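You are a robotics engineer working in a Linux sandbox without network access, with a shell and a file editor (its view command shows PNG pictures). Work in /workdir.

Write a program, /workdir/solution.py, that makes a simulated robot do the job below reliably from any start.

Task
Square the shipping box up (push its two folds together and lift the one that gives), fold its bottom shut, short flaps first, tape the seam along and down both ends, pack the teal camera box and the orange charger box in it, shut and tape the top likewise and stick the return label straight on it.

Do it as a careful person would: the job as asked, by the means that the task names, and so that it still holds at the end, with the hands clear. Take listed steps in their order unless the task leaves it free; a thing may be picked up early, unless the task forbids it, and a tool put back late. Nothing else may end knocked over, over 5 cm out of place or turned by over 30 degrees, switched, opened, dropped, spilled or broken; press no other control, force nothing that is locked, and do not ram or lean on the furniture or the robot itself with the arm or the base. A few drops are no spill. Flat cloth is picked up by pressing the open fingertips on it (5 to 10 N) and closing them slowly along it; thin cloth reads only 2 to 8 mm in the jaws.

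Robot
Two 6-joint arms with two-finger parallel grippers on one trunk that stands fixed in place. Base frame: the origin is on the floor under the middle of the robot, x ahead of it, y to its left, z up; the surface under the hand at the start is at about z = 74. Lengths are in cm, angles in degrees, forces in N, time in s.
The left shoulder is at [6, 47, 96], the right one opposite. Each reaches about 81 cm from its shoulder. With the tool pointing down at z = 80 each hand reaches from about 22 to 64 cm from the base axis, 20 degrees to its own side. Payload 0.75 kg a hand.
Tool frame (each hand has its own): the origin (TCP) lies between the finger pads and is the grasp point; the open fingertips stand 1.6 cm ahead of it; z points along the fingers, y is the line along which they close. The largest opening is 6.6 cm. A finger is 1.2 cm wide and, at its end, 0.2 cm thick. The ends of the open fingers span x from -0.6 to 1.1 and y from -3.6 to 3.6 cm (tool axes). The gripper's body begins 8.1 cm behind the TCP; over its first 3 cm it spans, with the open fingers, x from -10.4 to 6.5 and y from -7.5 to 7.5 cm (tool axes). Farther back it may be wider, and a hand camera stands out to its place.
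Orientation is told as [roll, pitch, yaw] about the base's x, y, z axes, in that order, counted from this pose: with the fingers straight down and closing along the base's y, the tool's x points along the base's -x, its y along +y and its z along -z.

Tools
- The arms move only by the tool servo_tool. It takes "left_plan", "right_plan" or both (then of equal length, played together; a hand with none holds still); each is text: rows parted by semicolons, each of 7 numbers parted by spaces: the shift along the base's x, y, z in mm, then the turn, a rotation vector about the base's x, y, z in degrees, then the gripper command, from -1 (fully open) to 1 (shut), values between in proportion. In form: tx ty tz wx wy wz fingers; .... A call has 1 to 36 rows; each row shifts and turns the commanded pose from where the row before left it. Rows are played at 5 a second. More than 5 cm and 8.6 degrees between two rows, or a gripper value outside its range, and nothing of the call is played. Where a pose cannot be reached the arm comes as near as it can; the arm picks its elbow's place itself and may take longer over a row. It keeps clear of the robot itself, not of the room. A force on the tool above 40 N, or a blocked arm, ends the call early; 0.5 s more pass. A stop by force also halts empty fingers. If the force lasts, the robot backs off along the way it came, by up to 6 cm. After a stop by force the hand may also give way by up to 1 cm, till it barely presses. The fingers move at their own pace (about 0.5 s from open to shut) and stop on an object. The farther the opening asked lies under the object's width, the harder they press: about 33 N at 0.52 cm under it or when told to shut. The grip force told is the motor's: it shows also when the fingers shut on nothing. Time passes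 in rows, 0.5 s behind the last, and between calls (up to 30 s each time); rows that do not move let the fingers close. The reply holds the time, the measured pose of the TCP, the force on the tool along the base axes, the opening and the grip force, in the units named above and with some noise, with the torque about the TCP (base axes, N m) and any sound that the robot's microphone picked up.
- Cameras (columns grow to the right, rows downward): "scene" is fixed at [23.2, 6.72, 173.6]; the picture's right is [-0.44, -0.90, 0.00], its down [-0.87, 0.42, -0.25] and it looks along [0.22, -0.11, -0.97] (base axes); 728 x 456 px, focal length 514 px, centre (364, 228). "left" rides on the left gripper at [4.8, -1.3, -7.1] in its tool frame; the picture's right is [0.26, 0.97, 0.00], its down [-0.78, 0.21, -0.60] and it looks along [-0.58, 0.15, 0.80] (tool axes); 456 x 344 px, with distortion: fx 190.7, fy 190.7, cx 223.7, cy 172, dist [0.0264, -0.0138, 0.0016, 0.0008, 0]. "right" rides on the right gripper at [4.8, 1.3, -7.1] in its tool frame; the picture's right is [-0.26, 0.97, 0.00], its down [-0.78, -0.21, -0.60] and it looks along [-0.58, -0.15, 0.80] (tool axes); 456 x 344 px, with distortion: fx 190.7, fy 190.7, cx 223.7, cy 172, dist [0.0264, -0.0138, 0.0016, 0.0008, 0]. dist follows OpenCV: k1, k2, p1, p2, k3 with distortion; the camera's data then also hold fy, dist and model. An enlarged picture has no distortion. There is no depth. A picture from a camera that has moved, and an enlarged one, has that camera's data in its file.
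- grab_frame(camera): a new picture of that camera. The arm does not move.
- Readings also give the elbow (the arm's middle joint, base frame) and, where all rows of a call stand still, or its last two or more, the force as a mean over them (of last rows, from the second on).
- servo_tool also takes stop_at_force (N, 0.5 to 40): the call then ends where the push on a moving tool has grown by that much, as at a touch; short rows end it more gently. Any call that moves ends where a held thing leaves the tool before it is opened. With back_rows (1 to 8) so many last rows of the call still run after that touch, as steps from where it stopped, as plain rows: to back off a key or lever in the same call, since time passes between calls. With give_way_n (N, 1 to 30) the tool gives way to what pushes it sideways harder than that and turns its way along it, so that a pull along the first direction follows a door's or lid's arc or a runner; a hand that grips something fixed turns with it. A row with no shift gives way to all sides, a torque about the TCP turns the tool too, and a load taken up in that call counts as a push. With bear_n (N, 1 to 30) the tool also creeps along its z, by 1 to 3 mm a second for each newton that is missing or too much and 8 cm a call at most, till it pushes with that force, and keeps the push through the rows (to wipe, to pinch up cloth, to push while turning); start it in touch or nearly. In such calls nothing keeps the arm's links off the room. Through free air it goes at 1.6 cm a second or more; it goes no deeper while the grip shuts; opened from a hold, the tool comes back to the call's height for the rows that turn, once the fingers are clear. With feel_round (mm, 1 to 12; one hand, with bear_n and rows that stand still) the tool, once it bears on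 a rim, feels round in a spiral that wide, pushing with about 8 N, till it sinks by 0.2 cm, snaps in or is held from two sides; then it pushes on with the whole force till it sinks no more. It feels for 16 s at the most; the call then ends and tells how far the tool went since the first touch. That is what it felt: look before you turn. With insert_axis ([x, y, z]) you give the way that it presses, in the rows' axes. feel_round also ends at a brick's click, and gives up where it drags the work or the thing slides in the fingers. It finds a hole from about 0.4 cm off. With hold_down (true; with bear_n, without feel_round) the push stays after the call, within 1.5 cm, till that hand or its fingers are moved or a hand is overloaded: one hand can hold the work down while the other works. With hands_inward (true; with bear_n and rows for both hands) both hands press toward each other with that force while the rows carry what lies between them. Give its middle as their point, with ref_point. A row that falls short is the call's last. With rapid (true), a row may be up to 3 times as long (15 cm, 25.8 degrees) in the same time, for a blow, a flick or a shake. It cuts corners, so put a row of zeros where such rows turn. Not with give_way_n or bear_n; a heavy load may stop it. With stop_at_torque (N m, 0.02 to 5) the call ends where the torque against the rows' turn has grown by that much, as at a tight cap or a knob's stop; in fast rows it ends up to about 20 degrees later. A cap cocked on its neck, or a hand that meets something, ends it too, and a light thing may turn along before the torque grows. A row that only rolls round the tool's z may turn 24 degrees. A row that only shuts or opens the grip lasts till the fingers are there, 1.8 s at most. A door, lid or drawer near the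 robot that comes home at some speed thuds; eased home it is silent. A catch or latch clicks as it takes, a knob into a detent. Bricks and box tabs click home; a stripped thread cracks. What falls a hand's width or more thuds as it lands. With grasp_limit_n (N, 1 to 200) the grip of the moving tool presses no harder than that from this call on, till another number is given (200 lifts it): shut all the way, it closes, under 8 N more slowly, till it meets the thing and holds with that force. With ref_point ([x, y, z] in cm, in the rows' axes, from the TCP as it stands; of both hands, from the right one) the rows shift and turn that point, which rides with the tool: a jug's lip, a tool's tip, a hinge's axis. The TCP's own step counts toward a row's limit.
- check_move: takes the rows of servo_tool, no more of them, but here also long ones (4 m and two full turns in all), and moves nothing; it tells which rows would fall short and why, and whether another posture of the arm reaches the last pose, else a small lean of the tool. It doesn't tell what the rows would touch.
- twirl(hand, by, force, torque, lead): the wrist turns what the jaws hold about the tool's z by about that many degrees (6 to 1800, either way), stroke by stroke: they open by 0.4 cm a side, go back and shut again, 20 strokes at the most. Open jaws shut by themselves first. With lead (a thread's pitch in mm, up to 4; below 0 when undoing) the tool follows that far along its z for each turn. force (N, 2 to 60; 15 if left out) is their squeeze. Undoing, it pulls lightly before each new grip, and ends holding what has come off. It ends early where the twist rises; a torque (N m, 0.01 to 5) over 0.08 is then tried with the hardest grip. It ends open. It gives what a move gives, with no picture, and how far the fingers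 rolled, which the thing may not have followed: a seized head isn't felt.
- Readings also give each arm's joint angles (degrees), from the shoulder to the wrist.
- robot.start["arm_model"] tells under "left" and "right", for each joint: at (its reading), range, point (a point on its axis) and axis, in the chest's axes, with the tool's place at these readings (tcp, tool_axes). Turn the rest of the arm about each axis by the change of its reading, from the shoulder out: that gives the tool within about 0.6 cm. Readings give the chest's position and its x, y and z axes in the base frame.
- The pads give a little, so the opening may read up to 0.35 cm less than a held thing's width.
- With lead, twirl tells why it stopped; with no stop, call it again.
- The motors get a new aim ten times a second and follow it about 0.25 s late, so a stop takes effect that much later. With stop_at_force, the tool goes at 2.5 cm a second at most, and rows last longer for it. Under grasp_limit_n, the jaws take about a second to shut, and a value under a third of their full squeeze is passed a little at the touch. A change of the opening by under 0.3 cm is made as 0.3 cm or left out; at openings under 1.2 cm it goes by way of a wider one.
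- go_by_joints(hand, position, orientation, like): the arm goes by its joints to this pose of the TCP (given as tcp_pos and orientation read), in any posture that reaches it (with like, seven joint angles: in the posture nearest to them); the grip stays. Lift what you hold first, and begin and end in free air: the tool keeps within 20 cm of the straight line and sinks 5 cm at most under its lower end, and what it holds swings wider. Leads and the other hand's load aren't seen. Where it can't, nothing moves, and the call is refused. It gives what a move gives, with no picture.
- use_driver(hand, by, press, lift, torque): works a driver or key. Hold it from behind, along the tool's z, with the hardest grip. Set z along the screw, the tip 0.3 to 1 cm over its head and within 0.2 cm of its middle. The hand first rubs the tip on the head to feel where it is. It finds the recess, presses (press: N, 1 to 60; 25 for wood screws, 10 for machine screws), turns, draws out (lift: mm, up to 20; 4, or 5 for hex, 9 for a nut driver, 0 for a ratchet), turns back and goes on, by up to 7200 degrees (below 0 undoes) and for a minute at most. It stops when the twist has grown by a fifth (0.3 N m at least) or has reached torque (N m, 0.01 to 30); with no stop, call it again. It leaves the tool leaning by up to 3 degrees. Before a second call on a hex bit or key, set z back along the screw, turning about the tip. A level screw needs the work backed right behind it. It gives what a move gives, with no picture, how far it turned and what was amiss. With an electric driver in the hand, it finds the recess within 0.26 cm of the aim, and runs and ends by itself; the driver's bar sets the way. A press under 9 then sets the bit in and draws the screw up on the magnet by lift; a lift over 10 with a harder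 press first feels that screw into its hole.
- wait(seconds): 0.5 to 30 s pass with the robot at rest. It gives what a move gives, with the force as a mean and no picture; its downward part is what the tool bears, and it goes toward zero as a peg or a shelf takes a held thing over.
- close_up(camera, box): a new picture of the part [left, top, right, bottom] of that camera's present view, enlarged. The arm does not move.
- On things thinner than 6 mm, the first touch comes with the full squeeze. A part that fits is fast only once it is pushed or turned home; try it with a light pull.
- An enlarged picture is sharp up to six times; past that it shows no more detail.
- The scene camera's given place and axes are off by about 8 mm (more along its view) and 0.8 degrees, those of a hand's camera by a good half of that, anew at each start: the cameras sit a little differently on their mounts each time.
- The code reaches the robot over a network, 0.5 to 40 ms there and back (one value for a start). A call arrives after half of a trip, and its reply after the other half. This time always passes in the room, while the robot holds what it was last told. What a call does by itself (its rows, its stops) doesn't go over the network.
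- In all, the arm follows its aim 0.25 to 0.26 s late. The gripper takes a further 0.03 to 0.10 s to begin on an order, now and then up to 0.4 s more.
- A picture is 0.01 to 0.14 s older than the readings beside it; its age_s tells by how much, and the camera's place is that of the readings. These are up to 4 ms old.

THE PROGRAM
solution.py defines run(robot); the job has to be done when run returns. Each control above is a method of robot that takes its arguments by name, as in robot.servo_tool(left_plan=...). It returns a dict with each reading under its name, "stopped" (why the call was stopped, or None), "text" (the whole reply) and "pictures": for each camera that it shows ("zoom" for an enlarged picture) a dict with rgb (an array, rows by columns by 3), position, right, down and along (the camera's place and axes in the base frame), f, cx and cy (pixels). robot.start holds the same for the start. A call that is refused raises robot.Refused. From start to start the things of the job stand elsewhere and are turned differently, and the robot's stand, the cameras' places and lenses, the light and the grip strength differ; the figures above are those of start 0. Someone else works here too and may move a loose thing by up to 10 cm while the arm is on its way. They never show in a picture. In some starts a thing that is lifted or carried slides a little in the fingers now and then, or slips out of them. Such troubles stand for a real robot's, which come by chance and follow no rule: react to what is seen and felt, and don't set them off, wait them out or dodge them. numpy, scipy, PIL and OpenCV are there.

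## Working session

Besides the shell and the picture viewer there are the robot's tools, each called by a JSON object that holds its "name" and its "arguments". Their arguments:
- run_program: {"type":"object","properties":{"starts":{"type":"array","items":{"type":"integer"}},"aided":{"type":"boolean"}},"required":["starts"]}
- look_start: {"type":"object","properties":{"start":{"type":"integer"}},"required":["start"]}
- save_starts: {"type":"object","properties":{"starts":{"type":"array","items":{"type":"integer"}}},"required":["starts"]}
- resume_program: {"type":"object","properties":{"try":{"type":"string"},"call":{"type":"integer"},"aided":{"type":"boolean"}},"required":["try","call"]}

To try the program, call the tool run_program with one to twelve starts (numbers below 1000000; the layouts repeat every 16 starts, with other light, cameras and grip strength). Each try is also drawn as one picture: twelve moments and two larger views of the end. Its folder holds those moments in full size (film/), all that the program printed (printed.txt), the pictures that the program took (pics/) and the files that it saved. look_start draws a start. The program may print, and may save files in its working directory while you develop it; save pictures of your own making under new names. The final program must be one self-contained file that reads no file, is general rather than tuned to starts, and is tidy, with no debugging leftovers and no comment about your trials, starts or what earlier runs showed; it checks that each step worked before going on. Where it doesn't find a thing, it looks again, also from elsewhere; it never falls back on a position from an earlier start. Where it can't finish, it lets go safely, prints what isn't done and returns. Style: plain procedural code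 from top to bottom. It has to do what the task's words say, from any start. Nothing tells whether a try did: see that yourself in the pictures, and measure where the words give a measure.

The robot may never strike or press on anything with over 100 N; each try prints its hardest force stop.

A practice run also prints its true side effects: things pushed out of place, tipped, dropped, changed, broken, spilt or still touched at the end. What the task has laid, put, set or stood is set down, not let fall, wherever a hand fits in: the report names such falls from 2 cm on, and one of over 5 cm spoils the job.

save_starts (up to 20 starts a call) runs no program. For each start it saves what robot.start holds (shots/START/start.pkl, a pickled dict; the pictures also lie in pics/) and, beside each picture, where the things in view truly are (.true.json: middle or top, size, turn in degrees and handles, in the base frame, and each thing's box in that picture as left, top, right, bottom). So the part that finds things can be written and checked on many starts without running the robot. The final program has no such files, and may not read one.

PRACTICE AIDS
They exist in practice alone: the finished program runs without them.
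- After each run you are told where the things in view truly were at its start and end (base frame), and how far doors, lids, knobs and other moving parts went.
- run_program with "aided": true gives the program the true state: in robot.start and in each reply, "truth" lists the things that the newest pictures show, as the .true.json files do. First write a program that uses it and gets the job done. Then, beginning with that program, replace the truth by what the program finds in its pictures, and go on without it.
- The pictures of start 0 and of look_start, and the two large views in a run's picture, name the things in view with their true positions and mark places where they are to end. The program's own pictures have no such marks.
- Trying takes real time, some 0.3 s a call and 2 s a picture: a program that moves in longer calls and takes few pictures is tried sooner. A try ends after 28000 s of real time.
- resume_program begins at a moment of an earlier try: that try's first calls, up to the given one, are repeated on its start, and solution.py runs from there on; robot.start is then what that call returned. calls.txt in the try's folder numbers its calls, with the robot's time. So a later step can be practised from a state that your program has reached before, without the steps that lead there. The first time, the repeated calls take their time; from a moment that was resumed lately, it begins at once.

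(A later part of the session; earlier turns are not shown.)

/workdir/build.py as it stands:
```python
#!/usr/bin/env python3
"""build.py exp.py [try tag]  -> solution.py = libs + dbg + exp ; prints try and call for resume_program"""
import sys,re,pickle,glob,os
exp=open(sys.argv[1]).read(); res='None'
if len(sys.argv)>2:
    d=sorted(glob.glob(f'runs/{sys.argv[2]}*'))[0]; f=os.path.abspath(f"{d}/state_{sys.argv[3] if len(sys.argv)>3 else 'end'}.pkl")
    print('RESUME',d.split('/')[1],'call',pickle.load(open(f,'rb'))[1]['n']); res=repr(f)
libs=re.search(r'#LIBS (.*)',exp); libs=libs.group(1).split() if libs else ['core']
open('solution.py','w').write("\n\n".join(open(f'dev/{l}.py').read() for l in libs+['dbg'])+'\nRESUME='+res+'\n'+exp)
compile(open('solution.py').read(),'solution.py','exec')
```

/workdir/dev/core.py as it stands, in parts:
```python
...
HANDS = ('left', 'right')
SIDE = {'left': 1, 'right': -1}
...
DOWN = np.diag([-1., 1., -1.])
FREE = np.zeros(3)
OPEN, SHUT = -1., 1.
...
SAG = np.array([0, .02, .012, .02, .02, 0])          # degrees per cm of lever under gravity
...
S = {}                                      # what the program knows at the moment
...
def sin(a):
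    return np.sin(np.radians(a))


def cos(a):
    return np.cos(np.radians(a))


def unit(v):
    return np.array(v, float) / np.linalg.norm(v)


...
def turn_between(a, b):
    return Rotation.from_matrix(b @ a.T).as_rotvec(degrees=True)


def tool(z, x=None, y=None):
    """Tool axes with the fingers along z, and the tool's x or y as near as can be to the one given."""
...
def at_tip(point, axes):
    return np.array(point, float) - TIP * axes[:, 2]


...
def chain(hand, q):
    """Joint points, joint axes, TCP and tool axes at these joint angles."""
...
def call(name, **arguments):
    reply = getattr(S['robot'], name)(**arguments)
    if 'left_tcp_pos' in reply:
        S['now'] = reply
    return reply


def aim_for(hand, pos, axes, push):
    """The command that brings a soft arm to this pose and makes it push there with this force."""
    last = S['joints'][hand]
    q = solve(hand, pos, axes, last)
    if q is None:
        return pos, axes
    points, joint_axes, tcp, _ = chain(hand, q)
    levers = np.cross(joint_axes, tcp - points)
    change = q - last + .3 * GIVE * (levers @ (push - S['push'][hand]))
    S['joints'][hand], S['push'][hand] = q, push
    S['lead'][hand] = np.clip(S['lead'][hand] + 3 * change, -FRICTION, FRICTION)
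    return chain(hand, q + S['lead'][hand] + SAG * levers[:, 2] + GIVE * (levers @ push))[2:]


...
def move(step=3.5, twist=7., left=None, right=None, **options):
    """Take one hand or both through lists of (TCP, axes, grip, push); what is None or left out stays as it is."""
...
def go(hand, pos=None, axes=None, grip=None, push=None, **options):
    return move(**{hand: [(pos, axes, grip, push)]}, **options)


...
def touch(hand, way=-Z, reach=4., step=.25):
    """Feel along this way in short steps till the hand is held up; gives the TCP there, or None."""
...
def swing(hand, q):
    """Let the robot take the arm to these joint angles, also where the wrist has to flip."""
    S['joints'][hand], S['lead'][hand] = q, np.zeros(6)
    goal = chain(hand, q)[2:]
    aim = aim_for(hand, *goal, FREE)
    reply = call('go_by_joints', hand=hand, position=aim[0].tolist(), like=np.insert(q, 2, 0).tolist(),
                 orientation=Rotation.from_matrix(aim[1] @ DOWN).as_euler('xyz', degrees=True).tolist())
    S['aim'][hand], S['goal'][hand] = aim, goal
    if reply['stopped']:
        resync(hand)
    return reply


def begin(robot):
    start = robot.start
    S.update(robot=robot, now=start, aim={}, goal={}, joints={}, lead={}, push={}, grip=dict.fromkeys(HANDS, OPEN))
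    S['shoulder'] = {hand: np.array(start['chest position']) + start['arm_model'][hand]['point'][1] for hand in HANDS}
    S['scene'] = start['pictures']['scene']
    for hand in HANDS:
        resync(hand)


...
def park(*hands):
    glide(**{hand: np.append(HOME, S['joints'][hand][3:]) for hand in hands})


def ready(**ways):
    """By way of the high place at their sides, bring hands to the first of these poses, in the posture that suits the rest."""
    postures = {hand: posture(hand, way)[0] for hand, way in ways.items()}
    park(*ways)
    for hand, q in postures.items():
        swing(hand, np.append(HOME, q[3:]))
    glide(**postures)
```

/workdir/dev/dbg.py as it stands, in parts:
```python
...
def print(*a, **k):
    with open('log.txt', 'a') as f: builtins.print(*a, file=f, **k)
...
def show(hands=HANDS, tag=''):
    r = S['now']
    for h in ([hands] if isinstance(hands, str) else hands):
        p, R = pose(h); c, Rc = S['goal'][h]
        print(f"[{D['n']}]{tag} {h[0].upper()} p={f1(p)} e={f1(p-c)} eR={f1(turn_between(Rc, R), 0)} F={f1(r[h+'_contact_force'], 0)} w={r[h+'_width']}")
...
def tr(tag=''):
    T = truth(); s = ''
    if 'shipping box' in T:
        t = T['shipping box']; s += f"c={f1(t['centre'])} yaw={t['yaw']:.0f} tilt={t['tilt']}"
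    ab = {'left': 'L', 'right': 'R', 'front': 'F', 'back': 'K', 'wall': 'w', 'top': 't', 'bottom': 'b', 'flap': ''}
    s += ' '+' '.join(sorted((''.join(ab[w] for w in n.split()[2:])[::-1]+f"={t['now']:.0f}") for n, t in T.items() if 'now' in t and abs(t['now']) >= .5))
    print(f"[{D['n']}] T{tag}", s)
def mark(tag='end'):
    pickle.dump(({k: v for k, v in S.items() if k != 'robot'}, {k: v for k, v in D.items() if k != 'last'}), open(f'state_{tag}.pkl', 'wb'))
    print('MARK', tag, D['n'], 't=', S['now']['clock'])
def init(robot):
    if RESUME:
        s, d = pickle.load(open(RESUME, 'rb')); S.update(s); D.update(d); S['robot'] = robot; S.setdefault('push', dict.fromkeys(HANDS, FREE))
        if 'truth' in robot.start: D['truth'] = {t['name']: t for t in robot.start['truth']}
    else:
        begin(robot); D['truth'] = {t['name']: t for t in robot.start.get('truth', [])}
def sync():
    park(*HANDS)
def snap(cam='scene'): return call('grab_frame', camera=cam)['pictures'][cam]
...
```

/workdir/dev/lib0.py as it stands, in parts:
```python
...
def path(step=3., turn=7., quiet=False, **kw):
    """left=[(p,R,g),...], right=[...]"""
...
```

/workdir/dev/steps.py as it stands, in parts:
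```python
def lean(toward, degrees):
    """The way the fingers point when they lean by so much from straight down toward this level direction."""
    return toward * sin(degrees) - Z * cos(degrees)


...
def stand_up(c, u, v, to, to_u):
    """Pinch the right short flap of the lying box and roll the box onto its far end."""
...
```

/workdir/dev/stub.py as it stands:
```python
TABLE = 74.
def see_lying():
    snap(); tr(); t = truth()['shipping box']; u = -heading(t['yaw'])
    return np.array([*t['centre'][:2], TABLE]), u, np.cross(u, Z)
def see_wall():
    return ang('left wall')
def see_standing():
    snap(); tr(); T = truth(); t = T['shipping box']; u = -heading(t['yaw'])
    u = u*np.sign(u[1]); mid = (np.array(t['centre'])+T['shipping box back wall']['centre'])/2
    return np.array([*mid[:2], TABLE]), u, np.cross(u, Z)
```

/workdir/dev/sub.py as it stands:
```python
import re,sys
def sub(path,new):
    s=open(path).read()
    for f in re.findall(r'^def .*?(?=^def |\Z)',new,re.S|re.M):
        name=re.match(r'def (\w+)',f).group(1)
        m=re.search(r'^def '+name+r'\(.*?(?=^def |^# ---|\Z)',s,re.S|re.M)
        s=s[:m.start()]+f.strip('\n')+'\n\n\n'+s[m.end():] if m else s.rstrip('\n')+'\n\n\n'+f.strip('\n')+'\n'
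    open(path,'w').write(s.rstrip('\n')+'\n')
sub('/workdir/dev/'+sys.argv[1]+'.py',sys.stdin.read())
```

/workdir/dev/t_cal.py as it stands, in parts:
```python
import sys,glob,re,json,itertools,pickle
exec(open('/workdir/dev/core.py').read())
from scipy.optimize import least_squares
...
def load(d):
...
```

View /workdir/pics/m.png

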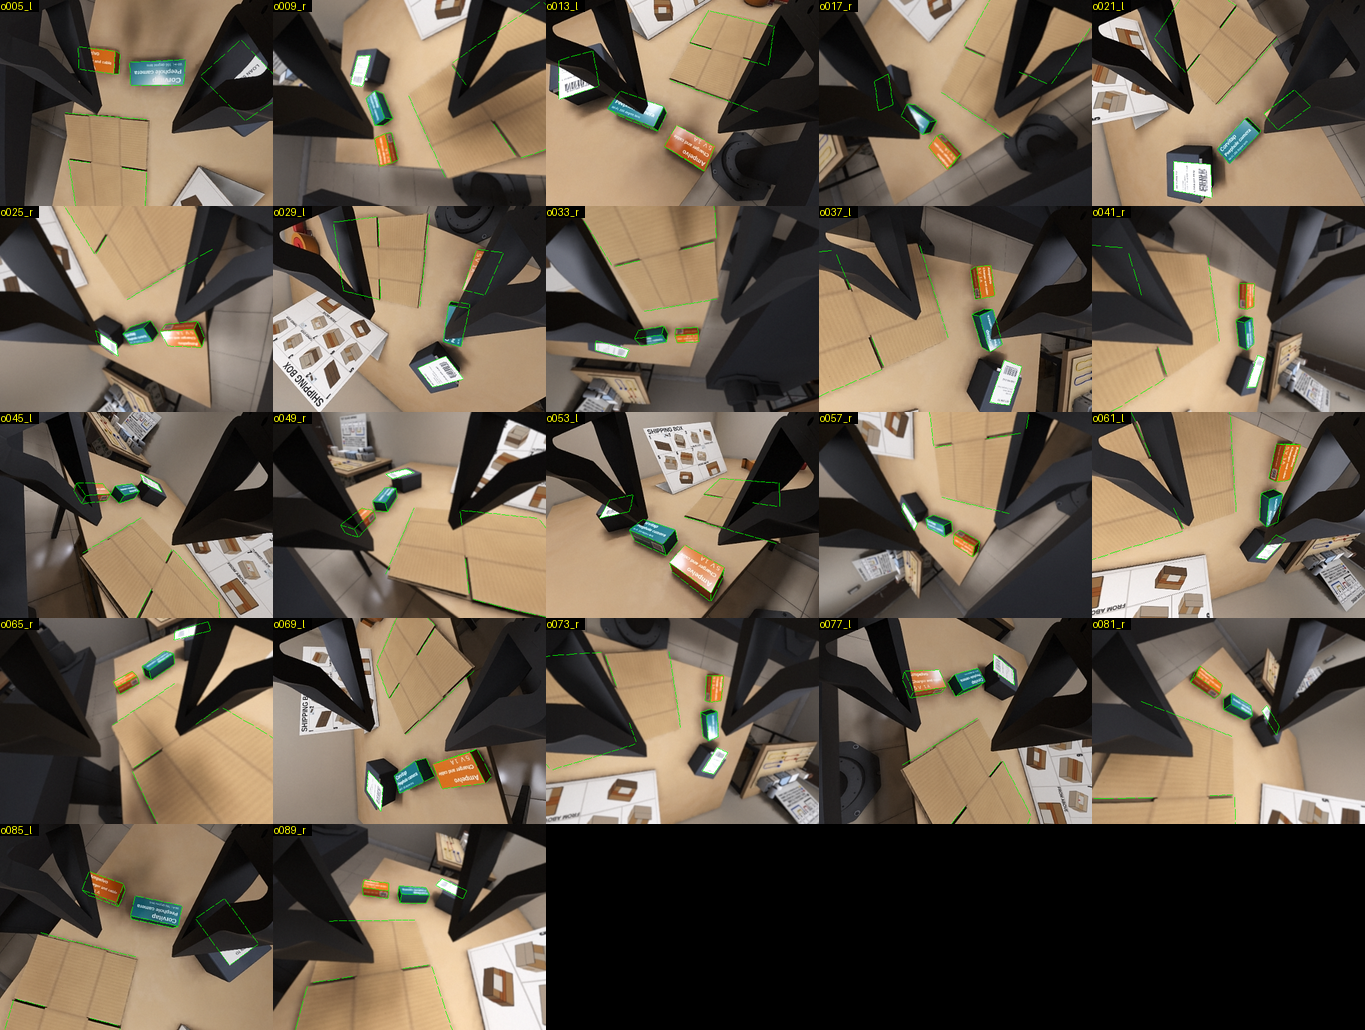

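```bash
cd /workdir && (python3 dev/t_cal.py runs/043_start2 >/dev/null & python3 dev/t_cal.py runs/043_start10 > /dev/null; wait) && cat > dev/t_cal2.py <<'E'
import sys; sys.path.insert(0,'dev')
from t_cal import *
def err(o,x,mode):
    h,q=o['h'],o['q']; P,A,t,m=chain(h,q); lev=np.cross(A,t-P)
    dq=x[:6].copy()
    if 'sag' in mode: dq=dq-x[12:18]*lev[:,2]/10
    _,_,t2,m2=chain(h,q+dq)
    mt=x[6:12]*('mount' in mode)
    dr=turn_between(m,m2)+m@mt[3:]; dp=t2-t+m@(mt[:3]+np.cross(np.radians(mt[3:]),[-4.8,0,7.1]))
    if 'base' in mode: dp=dp+x[18:21]
    return np.r_[(dp-o['dp'])/.25,(dr-o['dr'])/.5]
for d in ('3','2','10'):
    O=pickle.load(open(f'runs/043_start{d}/cal.pkl','rb'))
    for h in HANDS:
        Q=[o for o in O if o['h']==h]
        for mode in ('','mount','mount sag'):
            s=least_squares(lambda x:np.r_[np.concatenate([err(o,x,mode) for o in Q]),x[:6]/5,x[6:9]/.3,x[9:12]/.4,x[12:]/1],np.zeros(21),loss='soft_l1')
            r=s.fun[:-21].reshape(-1,6)
            print(d,h[0],f'{mode:10}','med |dp|,|dr|',np.median(np.linalg.norm(r[:,:3],axis=1)*.25).round(2),np.median(np.linalg.norm(r[:,3:],axis=1)*.5).round(2),'dq',s.x[:6].round(1),'mt',s.x[6:12].round(1) if mode else '',s.x[12:18].round(2) if 'sag' in mode else '')
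E
python3 dev/t_cal2.py
```

```text
3 l            med |dp|,|dr| 0.5 0.71 dq [ 0.3 -0.3 -0.1 -1.3 -0.2  0.6] mt  
3 l mount      med |dp|,|dr| 0.38 0.53 dq [ 0.4  0.3 -0.4 -1.5 -0.3  0.9] mt [ 0.3 -0.4 -0.2  0.3 -0.2  0. ] 
3 l mount sag  med |dp|,|dr| 0.33 0.54 dq [ 0.4  0.2 -0.7 -1.5 -0.3  0.9] mt [ 0.4 -0.4 -0.2  0.3 -0.2  0. ] [-0.    0.04  0.11  0.04 -0.03  0.  ]
3 r            med |dp|,|dr| 0.44 1.02 dq [ 1.6  0.7 -0.7 -5.5  0.6  1. ] mt  
3 r mount      med |dp|,|dr| 0.37 0.9 dq [ 1.5  1.1 -1.1 -5.4  0.7  0.9] mt [-0.1 -0.1 -0.2 -0.  -0.1  0. ] 
3 r mount sag  med |dp|,|dr| 0.37 1.0 dq [ 1.5  0.6 -1.9 -5.4  0.6  0.9] mt [-0.  -0.1 -0.2 -0.1  0.1  0. ] [0.   0.06 0.25 0.25 0.11 0.  ]
2 l            med |dp|,|dr| 0.41 0.96 dq [ 0.7 -0.   0.7 -0.1 -2.9  4.7] mt  
2 l mount      med |dp|,|dr| 0.24 0.68 dq [ 0.7 -0.5  0.9 -0.3 -2.7  4.8] mt [-0.3 -0.1  0.4  0.  -0.5 -0. ] 
2 l mount sag  med |dp|,|dr| 0.28 0.6 dq [ 0.7 -1.4  1.5 -0.3 -2.7  4.7] mt [-0.3 -0.1  0.5  0.1 -0.4 -0. ] [-0.    0.15 -0.17  0.42  0.32  0.  ]
2 r            med |dp|,|dr| 0.51 0.84 dq [ 0.8  0.9 -0.7 -2.4 -0.4 -0.1] mt  
2 r mount      med |dp|,|dr| 0.35 0.62 dq [ 0.7  1.  -0.8 -2.1 -0.7 -0.3] mt [ 0.2 -0.3  0.1  0.3  0.2  0. ] 
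2 r mount sag  med |dp|,|dr| 0.3 0.73 dq [ 0.6  0.7 -2.6 -2.1 -0.6 -0.4] mt [ 0.3 -0.3  0.   0.3  0.2  0. ] [-0.    0.09  0.52  0.14 -0.39  0.  ]
10 l            med |dp|,|dr| 0.47 0.6 dq [-0.8 -1.   0.5  4.  -0.7 -0.9] mt  
10 l mount      med |dp|,|dr| 0.34 0.61 dq [-0.7 -0.8  0.3  3.8 -0.8 -0.7] mt [ 0.1 -0.3  0.   0.  -0.2  0. ] 
10 l mount sag  med |dp|,|dr| 0.32 0.53 dq [-0.7 -0.8  0.1  3.6 -0.7 -0.7] mt [ 0.1 -0.3  0.1  0.1 -0.2  0. ] [0.   0.01 0.07 0.29 0.02 0.  ]
10 r            med |dp|,|dr| 0.68 1.28 dq [ 0.1  0.2 -0.3 -2.3  1.5  0.3] mt  
10 r mount      med |dp|,|dr| 0.57 1.23 dq [ 0.1  1.8 -1.7 -2.1  1.7  0.3] mt [ 0.3 -0.1 -0.9  0.1 -0.   0. ] 
10 r mount sag  med |dp|,|dr| 0.55 1.15 dq [ 0.1  1.6 -1.4 -2.1  1.7  0.3] mt [ 0.3 -0.1 -0.9  0.1  0.   0. ] [ 0.    0.   -0.08 -0.29  0.17  0.  ]
```

```bash
cd /workdir
python3 dev/sub.py core <<'E'
def joints(hand):
    return np.delete(np.array(S['now'][hand + '_joint angles'], float), 2) + S['offset'][hand]


def reading(hand):
    """The TCP and the tool axes as they are read."""
    now = S['now']
    return (np.array(now[hand + '_tcp_pos'], float),
            Rotation.from_euler('xyz', now[hand + '_orientation'], degrees=True).as_matrix() @ DOWN)


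def pose(hand):
    """The TCP and the tool axes, put right by what is known of the joints' zero points."""
    q = joints(hand)
    (pos, axes), true, read = reading(hand), chain(hand, q)[2:], chain(hand, q - S['offset'][hand])[2:]
    return pos + true[0] - read[0], true[1] @ read[1].T @ axes


def resync(hand):
    """After a stop the commanded pose is the one that is read."""
    S['aim'][hand], S['goal'][hand], S['joints'][hand] = reading(hand), pose(hand), joints(hand)
    S['lead'][hand], S['push'][hand] = np.zeros(6), FREE
E
python3 - <<'E'
s=open('/workdir/dev/core.py').read()
s=s.replace("return chain(hand, q + S['lead'][hand] + SAG","return chain(hand, q - S['offset'][hand] + S['lead'][hand] + SAG")
s=s.replace("    S['scene'] = start","    S['offset'] = dict.fromkeys(HANDS, np.zeros(6))\n    S['scene'] = start")
s=s.replace("like=np.insert(q, 2, 0).tolist()","like=np.insert(q - S['offset'][hand], 2, 0).tolist()")
open('/workdir/dev/core.py','w').write(s)
s=open('/workdir/dev/dbg.py').read()
s=s.replace("def sync():","""    if START in OFFSETS and not np.any(S.get('offset', {}).get('left', 0)):
        S['offset'] = {h: np.array(o) for h, o in zip(HANDS, OFFSETS[START])}
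        for h in HANDS: S['joints'][h] = S['joints'][h]+S['offset'][h]; S['goal'][h] = chain(h, S['joints'][h])[2:]
OFFSETS = {3: ([.4, .1, -.3, -1.5, -.3, .9], [1.5, .9, -.9, -5.4, .7, .9]), 2: ([.7, -.3, .8, -.3, -2.7, 4.8], [.7, 1, -.8, -2.1, -.7, -.3]), 10: ([-.7, -.8, .3, 3.8, -.8, -.7], [.1, .5, -.5, -2.2, 1.6, .3])}
def sync():""")
open('/workdir/dev/dbg.py','w').write(s)
E
cat > dev/e21.py <<'E'
#LIBS core stub steps
def exp(robot):
    init(robot); c,u,v=see_lying()
    stand_up(c,u,v,np.array([39,-6,74.]),Y); print(see_standing()); mark('stood')
E
python3 build.py dev/e21.py 040 square && python3 dry.py 3 | grep -v tips
```

```text
RESUME 040_start3 call 90
(array([38., -8., 74.]), array([0., 1., 0.]), array([1., 0., 0.]))
MARK stood 106 t= 21.29999999999997

dry t= 21
```

{"name": "resume_program", "arguments": {"try": "040_start3", "call": 90, "aided": true}}

```text
start 3: the program ran to its end; ended at 158 s after 18 calls; force stops 0; side effects: none; picture: runs/044_start3/film.png
truly, at the start (base frame, cm): shipping box middle [41.5, 0.0, 74.2], turned -70.0 degrees; teal camera box middle [47.2, 26.9, 76.1], turned -158.0 degrees; shipping box inside top [37.3, -1.5, 82.3], turned -70.0 degrees; orange charger box middle [33.0, 24.6, 75.7], turned 14.0 degrees; return label middle [61.4, 30.5, 81.5], turned -112.0 degrees; shipping box left bottom flap middle [32.3, -0.1, 74.8], turned to 0.0 degrees (shut 90.0, open 0.0); shipping box front bottom flap middle [32.9, -3.1, 74.2], turned to 0.0 degrees (shut 90.0, open 0.0); shipping box left wall middle [40.5, 2.8, 74.8], turned to 2.0 degrees (shut 90.0, open 0.0); shipping box back bottom flap middle [38.3, -18.2, 75.1], turned to 0.0 degrees (shut 90.0, open 0.0); shipping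 box back wall middle [46.9, -15.1, 75.1], turned to 178.0 degrees (shut 90.0, open 0.0); shipping box left top flap middle [48.7, 5.8, 74.8], turned to 0.0 degrees (shut 90.0, open 0.0); shipping box front top flap middle [50.1, 3.0, 74.2], turned to 0.0 degrees (shut 90.0, open 0.0); shipping box back top flap middle [55.5, -12.0, 75.1], turned to 0.0 degrees (shut 90.0, open 0.0); label feeder middle [63.8, 29.5, 77.7], turned -112.0 degrees
truly, at the end (base frame, cm): shipping box middle [30.7, -5.6, 87.1], turned -89.0 degrees; teal camera box middle [47.1, 27.0, 76.1], turned -159.0 degrees; shipping box inside top [38.9, -5.4, 91.6], turned -89.0 degrees; orange charger box middle [33.0, 24.6, 75.7], turned 14.0 degrees; return label middle [61.4, 30.5, 81.5], turned -112.0 degrees; shipping box right bottom flap middle [39.1, -16.7, 95.9], turned to 0.7 degrees (shut 90.0, open 0.0); shipping box right wall middle [39.2, -16.7, 87.1], turned to 89.0 degrees (shut 90.0, open 0.0); shipping box left wall middle [38.6, 5.7, 87.1], turned to 89.0 degrees (shut 90.0, open 0.0); shipping box front bottom flap middle [30.8, -5.6, 96.3], turned to 1.2 degrees (shut 90.0, open 0.0); shipping box left bottom flap middle [38.6, 5.7, 95.9], turned to 0.0 degrees (shut 90.0, open 0.0); shipping box back bottom flap middle [51.1, -5.4, 92.3], turned to -88.4 degrees (shut 90.0, open 0.0); shipping box back wall middle [47.1, -5.5, 87.1], turned to 91.0 degrees (shut 90.0, open 0.0); shipping box left top flap middle [38.6, 5.7, 78.4], turned to -0.0 degrees (shut 90.0, open 0.0); shipping box right top flap middle [39.1, -16.7, 78.4], turned to 0.0 degrees (shut 90.0, open 0.0); label feeder middle [63.8, 29.5, 77.7], turned -112.0 degrees; shipping box back top flap middle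 [47.1, -5.5, 78.0], turned to 0.0 degrees (shut 90.0, open 0.0)
truly, parts that move: shipping box left bottom flap turns from 90 (shut) to 0 (open) degrees: 0 at the start, 0 to 0 on the way, 0 at the end; shipping box front bottom flap turns from 90 (shut) to 0 (open) degrees: 0 at the start, 0 to 1.2 on the way, 1.2 at the end; shipping box left wall turns from 90 (shut) to 0 (open) degrees: 2 at the start, 2 to 89.6 on the way, 89 at the end; shipping box back bottom flap turns from 90 (shut) to 0 (open) degrees: 0 at the start, -88.4 to 0 on the way, -88.4 at the end; shipping box back wall turns from 90 (shut) to 0 (open) degrees: 178 at the start, 90.4 to 178 on the way, 91 at the end; shipping box left top flap turns from 90 (shut) to 0 (open) degrees: 0 at the start, 0 to 0 on the way, -0 at the end; shipping box front top flap turns from 90 (shut) to 0 (open) degrees: 0 at the start, 0 to 1.5 on the way, 1.5 at the end; shipping box back top flap turns from 90 (shut) to 0 (open) degrees: 0 at the start, 0 to 0 on the way, 0 at the end
```

```bash
cd /workdir && ./l 044 160 && ./crop 044 300,60,660,440 0.95 4 ''
```

```text
== 044_start3
[91] T c=45.1 -9.5 74.2 yaw=-85 tilt=0 bF=1 bK=-88 wK=93 wL=87 wR=87
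[95] T c=45.1 -9.5 74.2 yaw=-85 tilt=0 bF=1 bK=-88 wK=93 wL=87 wR=87
[97] T c=45.1 -9.5 74.2 yaw=-85 tilt=0 bF=1 bK=-88 tF=0 wK=93 wL=87 wR=87
[98] R p=36.0 -21.1 85.0 e=0.1 0.0 0.0 eR=0 -0 -0 F=-3 -5 2 w=0.24
[99] T c=45.3 -8.8 74.2 yaw=-86 tilt=0 bF=1 bK=-88 bR=-2 tF=0 wK=90 wL=90 wR=90
[101] T c=36.2 -7.7 82.9 yaw=-87 tilt=40 bF=1 bK=-88 bR=-2 tF=1 wK=92 wL=88 wR=88
[103] T c=30.9 -5.7 87.6 yaw=-89 tilt=89 bF=1 bK=-88 bR=-2 tF=1 wK=91 wL=89 wR=89
[104] R p=42.1 -17.0 97.1 e=0.1 -0.2 0.0 eR=0 0 -0 F=9 4 12 w=0.24
[105] T c=30.7 -5.6 87.1 yaw=-89 tilt=90 bF=1 bK=-88 bR=1 tF=2 wK=91 wL=89 wR=89
[108] T c=30.7 -5.6 87.1 yaw=-89 tilt=90 bF=1 bK=-88 bR=1 wK=91 wL=89 wR=89
(array([38.9 , -5.55, 74.  ]), array([-0.02,  1.  , -0.  ]), array([ 1.  ,  0.02, -0.  ]))
MARK stood 108 t= 157.8
```

View /workdir/pics/m.png

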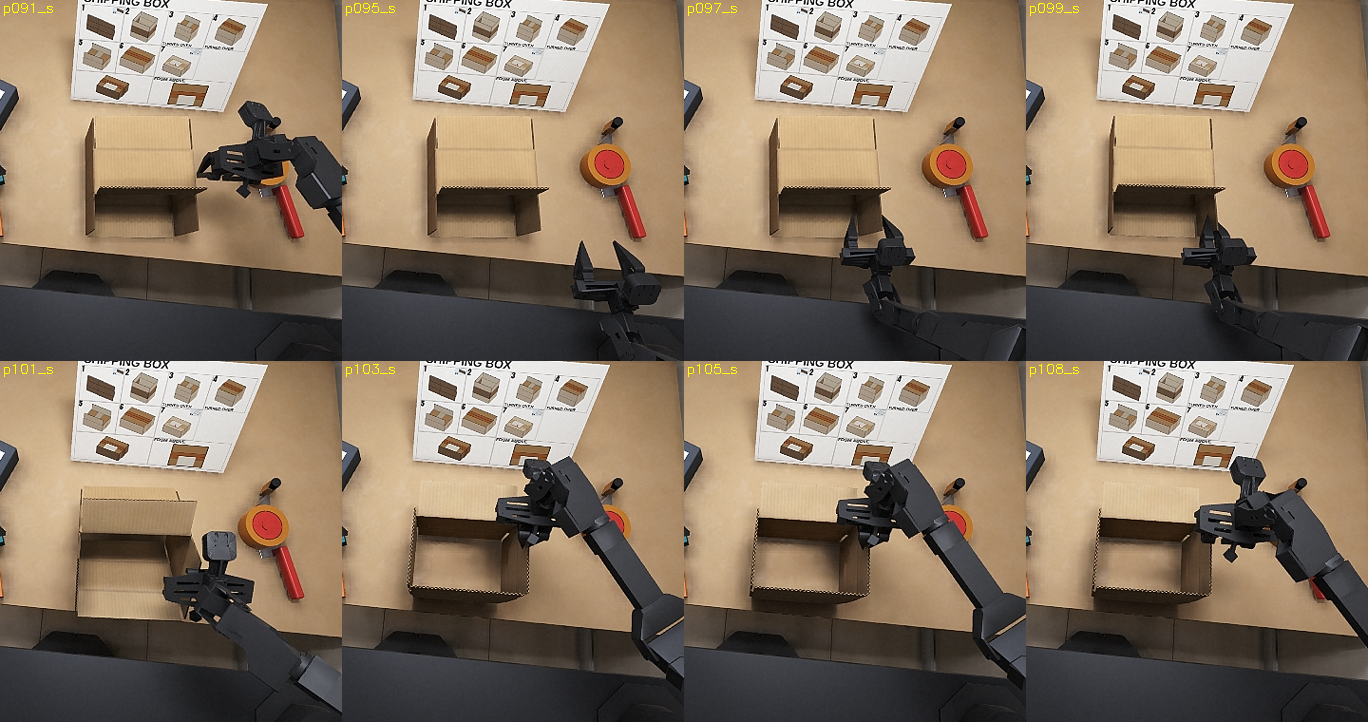

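```bash
cd /workdir && python3 dev/sub.py steps <<'E'
def fold_short_flaps(c, u, rim, deepest=155):
    """Push both short flaps in at once, so far down into the box that they spring back to about level."""
    def pushing(hand, a, off=0.):
        out = SIDE[hand] * u
        axes = tool(lean(-out, np.interp(a, (0, 90, 150), (35, 22, 0))), x=-out)
        radius = np.interp(a, (0, 40, 90), (7, 6, 5.5))
        tip = c + 11.2 * out + (rim - .3) * Z + radius * (Z * cos(a) - out * sin(a)) + (.6 + off) * (out * cos(a) + Z * sin(a))
        return at_tip(tip, axes), axes
    angles = [*range(0, deepest, 12), deepest]
    ready(**{hand: [(pushing(hand, 0, 6)[0] + 3 * Z, pushing(hand, 0)[1])] + [pushing(hand, a) for a in angles] for hand in HANDS})
    move(**{hand: [(*pushing(hand, 0, 5), SHUT), pushing(hand, 0, 1)] for hand in HANDS}, step=1.5)
    for part in (angles[:4], angles[4:8], angles[8:]):
        move(**{hand: [pushing(hand, a) for a in part] for hand in HANDS}, step=.7); show(); snap(); tr()
    call('wait', seconds=25); snap(); tr()
    move(**{hand: [pushing(hand, a) for a in (140, 120, 100, 90)] + [pushing(hand, 90, 6), pushing(hand, 80, 12)] for hand in HANDS}, step=1.5)
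E
cat > dev/e23.py <<'E'
#LIBS core stub steps
def exp(robot):
    init(robot); c,u,v=see_standing()
    fold_short_flaps(c,u,18.1); park(*HANDS); print(see_standing()); mark('short')
E
python3 build.py dev/e23.py 044 stood && python3 dry.py 3 | grep -v tips
```

```text
RESUME 044_start3 call 108
  !![118] right other arm 3.9
  !![118] left other arm 3.8
  !![122] right other arm 3.3
  !![122] left other arm 3.4
(array([38., -8., 74.]), array([0., 1., 0.]), array([1., 0., 0.]))
MARK short 123 t= 49.20000000000005

dry t= 49
```

{"name": "resume_program", "arguments": {"try": "044_start3", "call": 108, "aided": true}}

```text
start 3: the program ran to its end; ended at 210 s after 17 calls; force stops 0; side effects: none; picture: runs/045_start3/film.png
truly, at the start (base frame, cm): shipping box middle [41.5, 0.0, 74.2], turned -70.0 degrees; teal camera box middle [47.2, 26.9, 76.1], turned -158.0 degrees; shipping box inside top [37.3, -1.5, 82.3], turned -70.0 degrees; orange charger box middle [33.0, 24.6, 75.7], turned 14.0 degrees; return label middle [61.4, 30.5, 81.5], turned -112.0 degrees; shipping box left bottom flap middle [32.3, -0.1, 74.8], turned to 0.0 degrees (shut 90.0, open 0.0); shipping box front bottom flap middle [32.9, -3.1, 74.2], turned to 0.0 degrees (shut 90.0, open 0.0); shipping box left wall middle [40.5, 2.8, 74.8], turned to 2.0 degrees (shut 90.0, open 0.0); shipping box back bottom flap middle [38.3, -18.2, 75.1], turned to 0.0 degrees (shut 90.0, open 0.0); shipping box back wall middle [46.9, -15.1, 75.1], turned to 178.0 degrees (shut 90.0, open 0.0); shipping box left top flap middle [48.7, 5.8, 74.8], turned to 0.0 degrees (shut 90.0, open 0.0); shipping box front top flap middle [50.1, 3.0, 74.2], turned to 0.0 degrees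 (shut 90.0, open 0.0); shipping box back top flap middle [55.5, -12.0, 75.1], turned to 0.0 degrees (shut 90.0, open 0.0); label feeder middle [63.8, 29.5, 77.7], turned -112.0 degrees
truly, at the end (base frame, cm): shipping box middle [30.0, -5.5, 87.1], turned -89.0 degrees; teal camera box middle [47.1, 27.0, 76.1], turned -159.0 degrees; shipping box inside top [38.2, -5.2, 91.6], turned -89.0 degrees; orange charger box middle [33.0, 24.6, 75.7], turned 14.0 degrees; return label middle [61.4, 30.5, 81.5], turned -112.0 degrees; shipping box right bottom flap middle [38.5, -12.6, 91.7], turned to 91.1 degrees (shut 90.0, open 0.0); shipping box right wall middle [38.5, -16.6, 87.1], turned to 88.5 degrees (shut 90.0, open 0.0); shipping box front bottom flap middle [30.1, -5.5, 96.3], turned to 1.2 degrees (shut 90.0, open 0.0); shipping box back bottom flap middle [50.4, -5.3, 92.3], turned to -88.3 degrees (shut 90.0, open 0.0); shipping box right top flap middle [38.5, -16.6, 78.4], turned to 0.0 degrees (shut 90.0, open 0.0); shipping box left wall middle [37.9, 5.7, 87.1], turned to 88.5 degrees (shut 90.0, open 0.0); shipping box left bottom flap middle [37.9, 1.7, 91.7], turned to 92.1 degrees (shut 90.0, open 0.0); shipping box back wall middle [46.4, -5.4, 87.1], turned to 91.5 degrees (shut 90.0, open 0.0); red tape gun middle [49.7, -45.2, 76.9], turned 17.0 degrees; shipping box front top flap middle [30.1, -5.5, 78.0], turned to 1.9 degrees (shut 90.0, open 0.0); shipping box left top flap middle [37.9, 5.7, 78.4], turned to -0.0 degrees (shut 90.0, open 0.0)
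truly, parts that move: shipping box left bottom flap turns from 90 (shut) to 0 (open) degrees: 0 at the start, 0 to 151.4 on the way, 92.1 at the end; shipping box front bottom flap turns from 90 (shut) to 0 (open) degrees: 0 at the start, 0 to 1.2 on the way, 1.2 at the end; shipping box left wall turns from 90 (shut) to 0 (open) degrees: 2 at the start, 2 to 89.6 on the way, 88.5 at the end; shipping box back bottom flap turns from 90 (shut) to 0 (open) degrees: 0 at the start, -88.4 to 0 on the way, -88.3 at the end; shipping box back wall turns from 90 (shut) to 0 (open) degrees: 178 at the start, 90.4 to 178 on the way, 91.5 at the end; shipping box left top flap turns from 90 (shut) to 0 (open) degrees: 0 at the start, 0 to 0 on the way, -0 at the end; shipping box front top flap turns from 90 (shut) to 0 (open) degrees: 0 at the start, 0 to 3.6 on the way, 1.9 at the end; shipping box back top flap turns from 90 (shut) to 0 (open) degrees: 0 at the start, -1.7 to 0 on the way, -0.2 at the end
```

```bash
cd /workdir && ./l 045 160 && ./crop 045 260,100,620,400 1.2 3 ''
```

```text
== 045_start3
[109] T c=30.7 -5.6 87.1 yaw=-89 tilt=90 bF=1 bK=-88 bR=1 wK=91 wL=89 wR=89
[115] L p=39.5 4.0 99.0 e=0.8 0.6 0.5 eR=-0 -1 1 F=-8 12 0 w=0.0
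[115] R p=39.7 -15.1 98.8 e=0.6 -0.6 0.3 eR=0 -1 -1 F=-7 -8 0 w=0.0
[116] T c=30.7 -5.5 87.1 yaw=-89 tilt=90 bF=1 bK=-88 bL=31 bR=31 tF=2 wK=91 wL=89 wR=89
[117] L p=39.2 0.8 95.4 e=0.4 -0.0 1.0 eR=-1 -1 0 F=-7 9 1 w=0.0
[117] R p=39.4 -11.8 95.2 e=0.3 0.1 0.7 eR=1 -1 -1 F=-5 -6 4 w=0.0
[118] T c=30.4 -5.5 87.1 yaw=-89 tilt=90 bF=1 bK=-88 bL=73 bR=73 tF=4 tK=-2 wK=91 wL=89 wR=89
[119] L p=38.3 2.3 89.2 e=-0.5 -0.5 0.5 eR=-1 -0 -0 F=-0 -2 5 w=0.0
[119] R p=38.5 -13.5 88.8 e=-0.5 0.4 0.1 eR=0 0 0 F=-4 -1 1 w=0.0
[120] T c=30.0 -5.5 87.1 yaw=-89 tilt=90 bF=1 bK=-88 bL=146 bR=148 tF=2 wK=92 wL=88 wR=88
[122] T c=30.0 -5.5 87.1 yaw=-89 tilt=90 bF=1 bK=-88 bL=151 bR=150 tF=2 wK=92 wL=88 wR=88
[125] T c=30.0 -5.5 87.1 yaw=-89 tilt=90 bF=1 bK=-88 bL=92 bR=91 tF=2 wK=92 wL=88 wR=88
(array([38.2 , -5.45, 74.  ]), array([-0.02,  1.  , -0.  ]), array([ 1.  ,  0.02, -0.  ]))
MARK short 125 t= 209.5
```

View /workdir/pics/m.png

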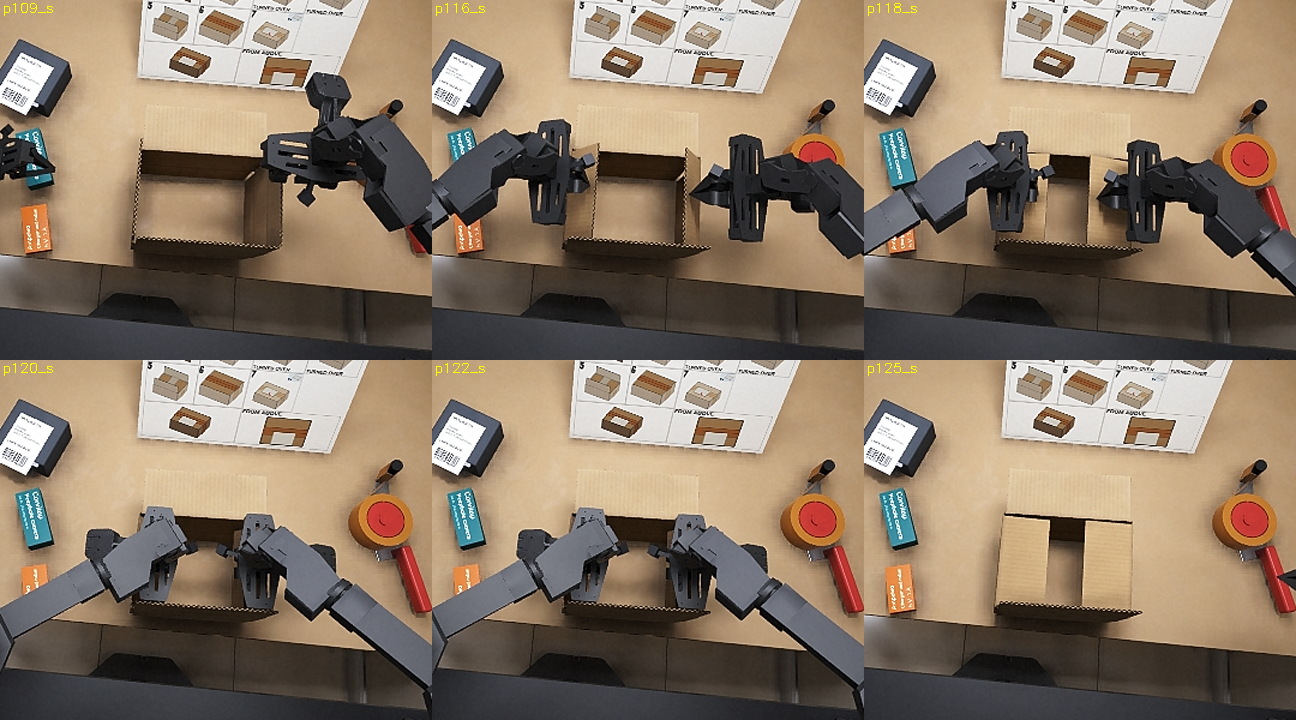

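```bash
cd /workdir && python3 dev/sub.py steps <<'E'
def fold_long_flaps(c, u, rim, far_angle):
    """Fold the near long flap with the left hand and the far one with the right; the left ends holding both down."""
    v = np.cross(u, Z)
    left = tool(lean(unit(v - .3 * u), 50), x=-Z)

    def pushing(hand, a, off=0.):
        out = -SIDE[hand] * v
        axes = left if hand == 'left' else tool(lean(u, np.interp(a, (-40, 50), (62, 42))), x=u)
        radius = np.interp(a, (-60, 0, 40, 90), (6, 6.8, 6, 5.5))
        along = -3.5 if hand == 'left' else np.interp(a, (-90, 0, 90), (-8, -7, -9))
        tip = c + along * u + 8.2 * out + rim * Z + radius * (Z * cos(a) - out * sin(a)) + (.5 + off) * (out * cos(a) + Z * sin(a))
        return at_tip(tip, axes), axes
    near = [pushing('left', a) for a in range(0, 91, 10)]
    far = [pushing('right', a) for a in range(int(far_angle), 85, 10)] + [pushing('right', 90)]
    pin_axes = tool(lean(u, 35), x=u)
    pin = at_tip(c - 4.5 * u + 8.1 * v + (rim + .4) * Z, pin_axes)
    ready(left=[(pushing('left', 0, 5)[0] + 6 * Z + 6 * u, left), *near], right=[(pin + 9 * Z - 4 * u, pin_axes), (pin, pin_axes), *far])
    move(left=[(*pushing('left', 0, 5), SHUT), pushing('left', 0, 1.2)], right=[(pin + 4 * Z, None, SHUT), (pin + Z,)], step=1.5)
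    touch('right')
    go('right', push=-12 * Z); show(); snap(); tr()
    move(left=near[:5], step=.7); show(); snap(); tr()
    move(left=near[5:] + [(None, None, None, -12 * Z)], step=.7); show(); snap(); tr(); mark('near')
    under = pushing('right', far_angle, 2)
    move(right=[(None, None, None, FREE), (pin + 4 * Z,), (under[0] - 8 * u + 7 * Z, under[1]), (under[0] - 7 * u,), under], step=2); show(); snap(); tr()
    move(right=far[:9], step=.9); show(); snap(); tr()
    move(right=far[9:] + [(None, None, None, -12 * Z)], step=.9); show(); snap(); tr(); mark('far')
    hold = near[-1][0] + 4.2 * v
    move(left=[(None, None, None, FREE), (near[-1][0] + .7 * Z,), (hold + .7 * Z,), (hold,), (None, None, None, -12 * Z)], step=.7); show(); snap(); tr()
    move(right=[(None, None, None, FREE), (far[-1][0] + 2 * Z,), (far[-1][0] + 10 * Z - 8 * u,)], step=2)
E
cat > dev/e24.py <<'E'
#LIBS core stub steps
def exp(robot):
    init(robot); c,u,v=see_standing()
    fold_long_flaps(c,u,18.1,-88); park('right'); show(); print(see_standing()); mark('shut')
E
python3 build.py dev/e24.py 045 short && python3 dry.py 3 | grep -v tips
```

```text
RESUME 045_start3 call 125
MARK near 136 t= 17.79999999999998
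MARK far 142 t= 31.699999999999935
(array([38., -8., 74.]), array([0., 1., 0.]), array([1., 0., 0.]))
MARK shut 146 t= 39.20000000000002

dry t= 39
```

{"name": "resume_program", "arguments": {"try": "045_start3", "call": 125, "aided": true}}

```text
start 3: the program ran to its end; ended at 260 s after 38 calls; force stops 0; side effects: none; picture: runs/046_start3/film.png
truly, at the start (base frame, cm): shipping box middle [41.5, 0.0, 74.2], turned -70.0 degrees; teal camera box middle [47.2, 26.9, 76.1], turned -158.0 degrees; shipping box inside top [37.3, -1.5, 82.3], turned -70.0 degrees; orange charger box middle [33.0, 24.6, 75.7], turned 14.0 degrees; return label middle [61.4, 30.5, 81.5], turned -112.0 degrees; shipping box left bottom flap middle [32.3, -0.1, 74.8], turned to 0.0 degrees (shut 90.0, open 0.0); shipping box front bottom flap middle [32.9, -3.1, 74.2], turned to 0.0 degrees (shut 90.0, open 0.0); shipping box left wall middle [40.5, 2.8, 74.8], turned to 2.0 degrees (shut 90.0, open 0.0); shipping box back bottom flap middle [38.3, -18.2, 75.1], turned to 0.0 degrees (shut 90.0, open 0.0); shipping box back wall middle [46.9, -15.1, 75.1], turned to 178.0 degrees (shut 90.0, open 0.0); shipping box left top flap middle [48.7, 5.8, 74.8], turned to 0.0 degrees (shut 90.0, open 0.0); shipping box front top flap middle [50.1, 3.0, 74.2], turned to 0.0 degrees (shut 90.0, open 0.0); shipping box back top flap middle [55.5, -12.0, 75.1], turned to 0.0 degrees (shut 90.0, open 0.0); label feeder middle [63.8, 29.5, 77.7], turned -112.0 degrees
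truly, at the end (base frame, cm): shipping box middle [39.0, -3.5, 87.1], turned -78.0 degrees; teal camera box middle [47.1, 27.0, 76.1], turned -159.0 degrees; shipping box inside top [47.0, -1.8, 91.6], turned -78.0 degrees; orange charger box middle [33.0, 24.6, 75.7], turned 14.0 degrees; return label middle [61.4, 30.5, 81.5], turned -112.0 degrees; shipping box front bottom flap middle [39.1, -3.5, 96.3], turned to 1.1 degrees (shut 90.0, open 0.0); shipping box right bottom flap middle [48.8, -9.0, 91.8], turned to 90.3 degrees (shut 90.0, open 0.0); shipping box right wall middle [49.5, -13.0, 87.1], turned to 87.6 degrees (shut 90.0, open 0.0); shipping box front top flap middle [39.1, -3.5, 78.0], turned to 0.6 degrees (shut 90.0, open 0.0); shipping box left bottom flap middle [45.4, 4.8, 91.7], turned to 92.0 degrees (shut 90.0, open 0.0); shipping box right top flap middle [49.5, -13.0, 78.4], turned to 0.0 degrees (shut 90.0, open 0.0); shipping box left wall middle [44.7, 8.8, 87.1], turned to 87.6 degrees (shut 90.0, open 0.0); shipping box back wall middle [55.2, -0.7, 87.1], turned to 92.4 degrees (shut 90.0, open 0.0); shipping box left top flap middle [44.7, 8.8, 78.4], turned to -0.0 degrees (shut 90.0, open 0.0); shipping box back top flap middle [55.1, -0.7, 78.0], turned to 1.3 degrees (shut 90.0, open 0.0); shipping box back bottom flap middle [59.1, 0.2, 92.3], turned to -88.3 degrees (shut 90.0, open 0.0)
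truly, parts that move: shipping box left bottom flap turns from 90 (shut) to 0 (open) degrees: 0 at the start, 0 to 151.9 on the way, 92 at the end; shipping box front bottom flap turns from 90 (shut) to 0 (open) degrees: 0 at the start, 0 to 1.2 on the way, 1.1 at the end; shipping box left wall turns from 90 (shut) to 0 (open) degrees: 2 at the start, 2 to 92.2 on the way, 87.6 at the end; shipping box back bottom flap turns from 90 (shut) to 0 (open) degrees: 0 at the start, -88.4 to 0 on the way, -88.3 at the end; shipping box back wall turns from 90 (shut) to 0 (open) degrees: 178 at the start, 87.8 to 178 on the way, 92.4 at the end; shipping box left top flap turns from 90 (shut) to 0 (open) degrees: 0 at the start, 0 to 0 on the way, -0 at the end; shipping box front top flap turns from 90 (shut) to 0 (open) degrees: 0 at the start, 0 to 3.4 on the way, 0.6 at the end; shipping box back top flap turns from 90 (shut) to 0 (open) degrees: 0 at the start, -1.6 to 2.5 on the way, 1.3 at the end
```

```bash
cd /workdir && ./l 046 160 && ./crop 046 260,100,620,400 1.2 3 ''
```

```text
== 046_start3
[126] T c=30.1 -5.5 87.1 yaw=-89 tilt=90 bF=1 bK=-88 bL=92 bR=91 tF=2 wK=91 wL=89 wR=89
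  touch right 16 None 1 1 5
[147] L p=27.3 -8.9 100.2 e=0.1 -0.1 0.3 eR=-1 -0 0 F=-1 6 1 w=0.0
[147] R p=45.9 -10.9 89.3 e=-0.6 -0.2 -1.5 eR=-1 1 1 F=-0 1 4 w=0.0
[148] T c=31.5 -5.4 88.5 yaw=-89 tilt=95 bF=1 bK=-88 bL=92 bR=123 tF=1 tK=1 wK=92 wL=88 wR=88
[149] L p=32.3 -8.9 98.6 e=-0.1 -0.2 0.6 eR=-1 -0 -0 F=0 -2 4 w=0.0
[149] R p=45.8 -10.9 89.2 e=-0.6 -0.2 -1.6 eR=-2 1 1 F=-0 1 4 w=0.0
[150] T c=32.4 -5.4 89.3 yaw=-89 tilt=98 bF=1 bK=-88 bL=92 bR=125 tF=1 tK=1 wK=92 wL=88 wR=88
[151] L p=34.2 -8.2 91.3 e=-0.3 0.4 -2.3 eR=2 2 0 F=-1 -0 2 w=0.0
[151] R p=45.9 -11.0 89.1 e=-0.6 -0.3 -1.7 eR=-2 1 0 F=-1 -1 3 w=0.0
[152] T c=35.6 -7.8 87.1 yaw=-91 tilt=90 bF=1 bK=-88 bL=92 bR=114 tF=1 tK=2 wK=88 wL=92 wR=92
MARK near 152 t= 238.1
[153] L p=34.2 -8.2 91.2 e=-0.3 0.5 -2.5 eR=2 2 0 F=0 2 2 w=0.0
[153] R p=52.8 -14.6 90.9 e=0.1 0.0 0.4 eR=-0 -1 -0 F=-10 -3 2 w=0.0
[154] T c=35.5 -2.4 87.3 yaw=-89 tilt=90 bF=1 bK=-88 bL=92 bR=91 tF=1 tK=1 wK=88 wL=92 wR=92
[155] L p=34.1 -8.1 91.0 e=-0.3 0.5 -2.6 eR=2 2 0 F=-0 3 2 w=0.0
[155] R p=47.9 -13.5 99.2 e=-0.1 0.2 -0.4 eR=-0 0 -0 F=12 5 -2 w=0.0
[156] T c=35.5 -1.9 87.1 yaw=-90 tilt=90 bF=1 bK=-88 bL=92 bR=90 tF=1 tK=1 wK=89 wL=91 wR=91
[157] L p=34.1 -8.1 90.9 e=-0.3 0.6 -2.7 eR=2 2 0 F=-1 2 1 w=0.0
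[157] R p=40.6 -15.9 92.3 e=-0.5 -0.5 -1.4 eR=-2 1 0 F=0 0 3 w=0.0
[158] T c=35.5 -1.9 87.1 yaw=-89 tilt=90 bF=1 bK=-88 bL=92 bR=90 tF=1 tK=1 wK=89 wL=91 wR=91
MARK far 158 t= 252.6
[159] L p=38.4 -8.0 91.3 e=-0.2 0.6 -2.3 eR=2 2 0 F=1 -2 4 w=0.0
[159] R p=40.6 -16.0 92.3 e=-0.5 -0.5 -1.5 eR=-2 1 0 F=0 -1 3 w=0.0
[160] T c=39.0 -3.5 87.1 yaw=-78 tilt=90 bF=1 bK=-88 bL=92 bR=90 tF=1 tK=1 wK=92 wL=88 wR=88
[162] L p=38.4 -7.9 91.1 e=-0.2 0.7 -2.5 eR=2 2 0 F=-0 -1 3 w=0.0
[162] R p=35.4 -25.7 117.3 e=-0.2 -0.0 0.0 eR=-0 0 -0 F=8 2 4 w=0.0
[163] T c=39.0 -3.5 87.1 yaw=-78 tilt=90 bF=1 bK=-88 bL=92 bR=90 tF=1 tK=1 wK=92 wL=88 wR=88
(array([47.1, -2.1, 74. ]), array([-0.21,  0.98, -0.  ]), array([ 0.98,  0.21, -0.  ]))
MARK shut 163 t= 260.3
```

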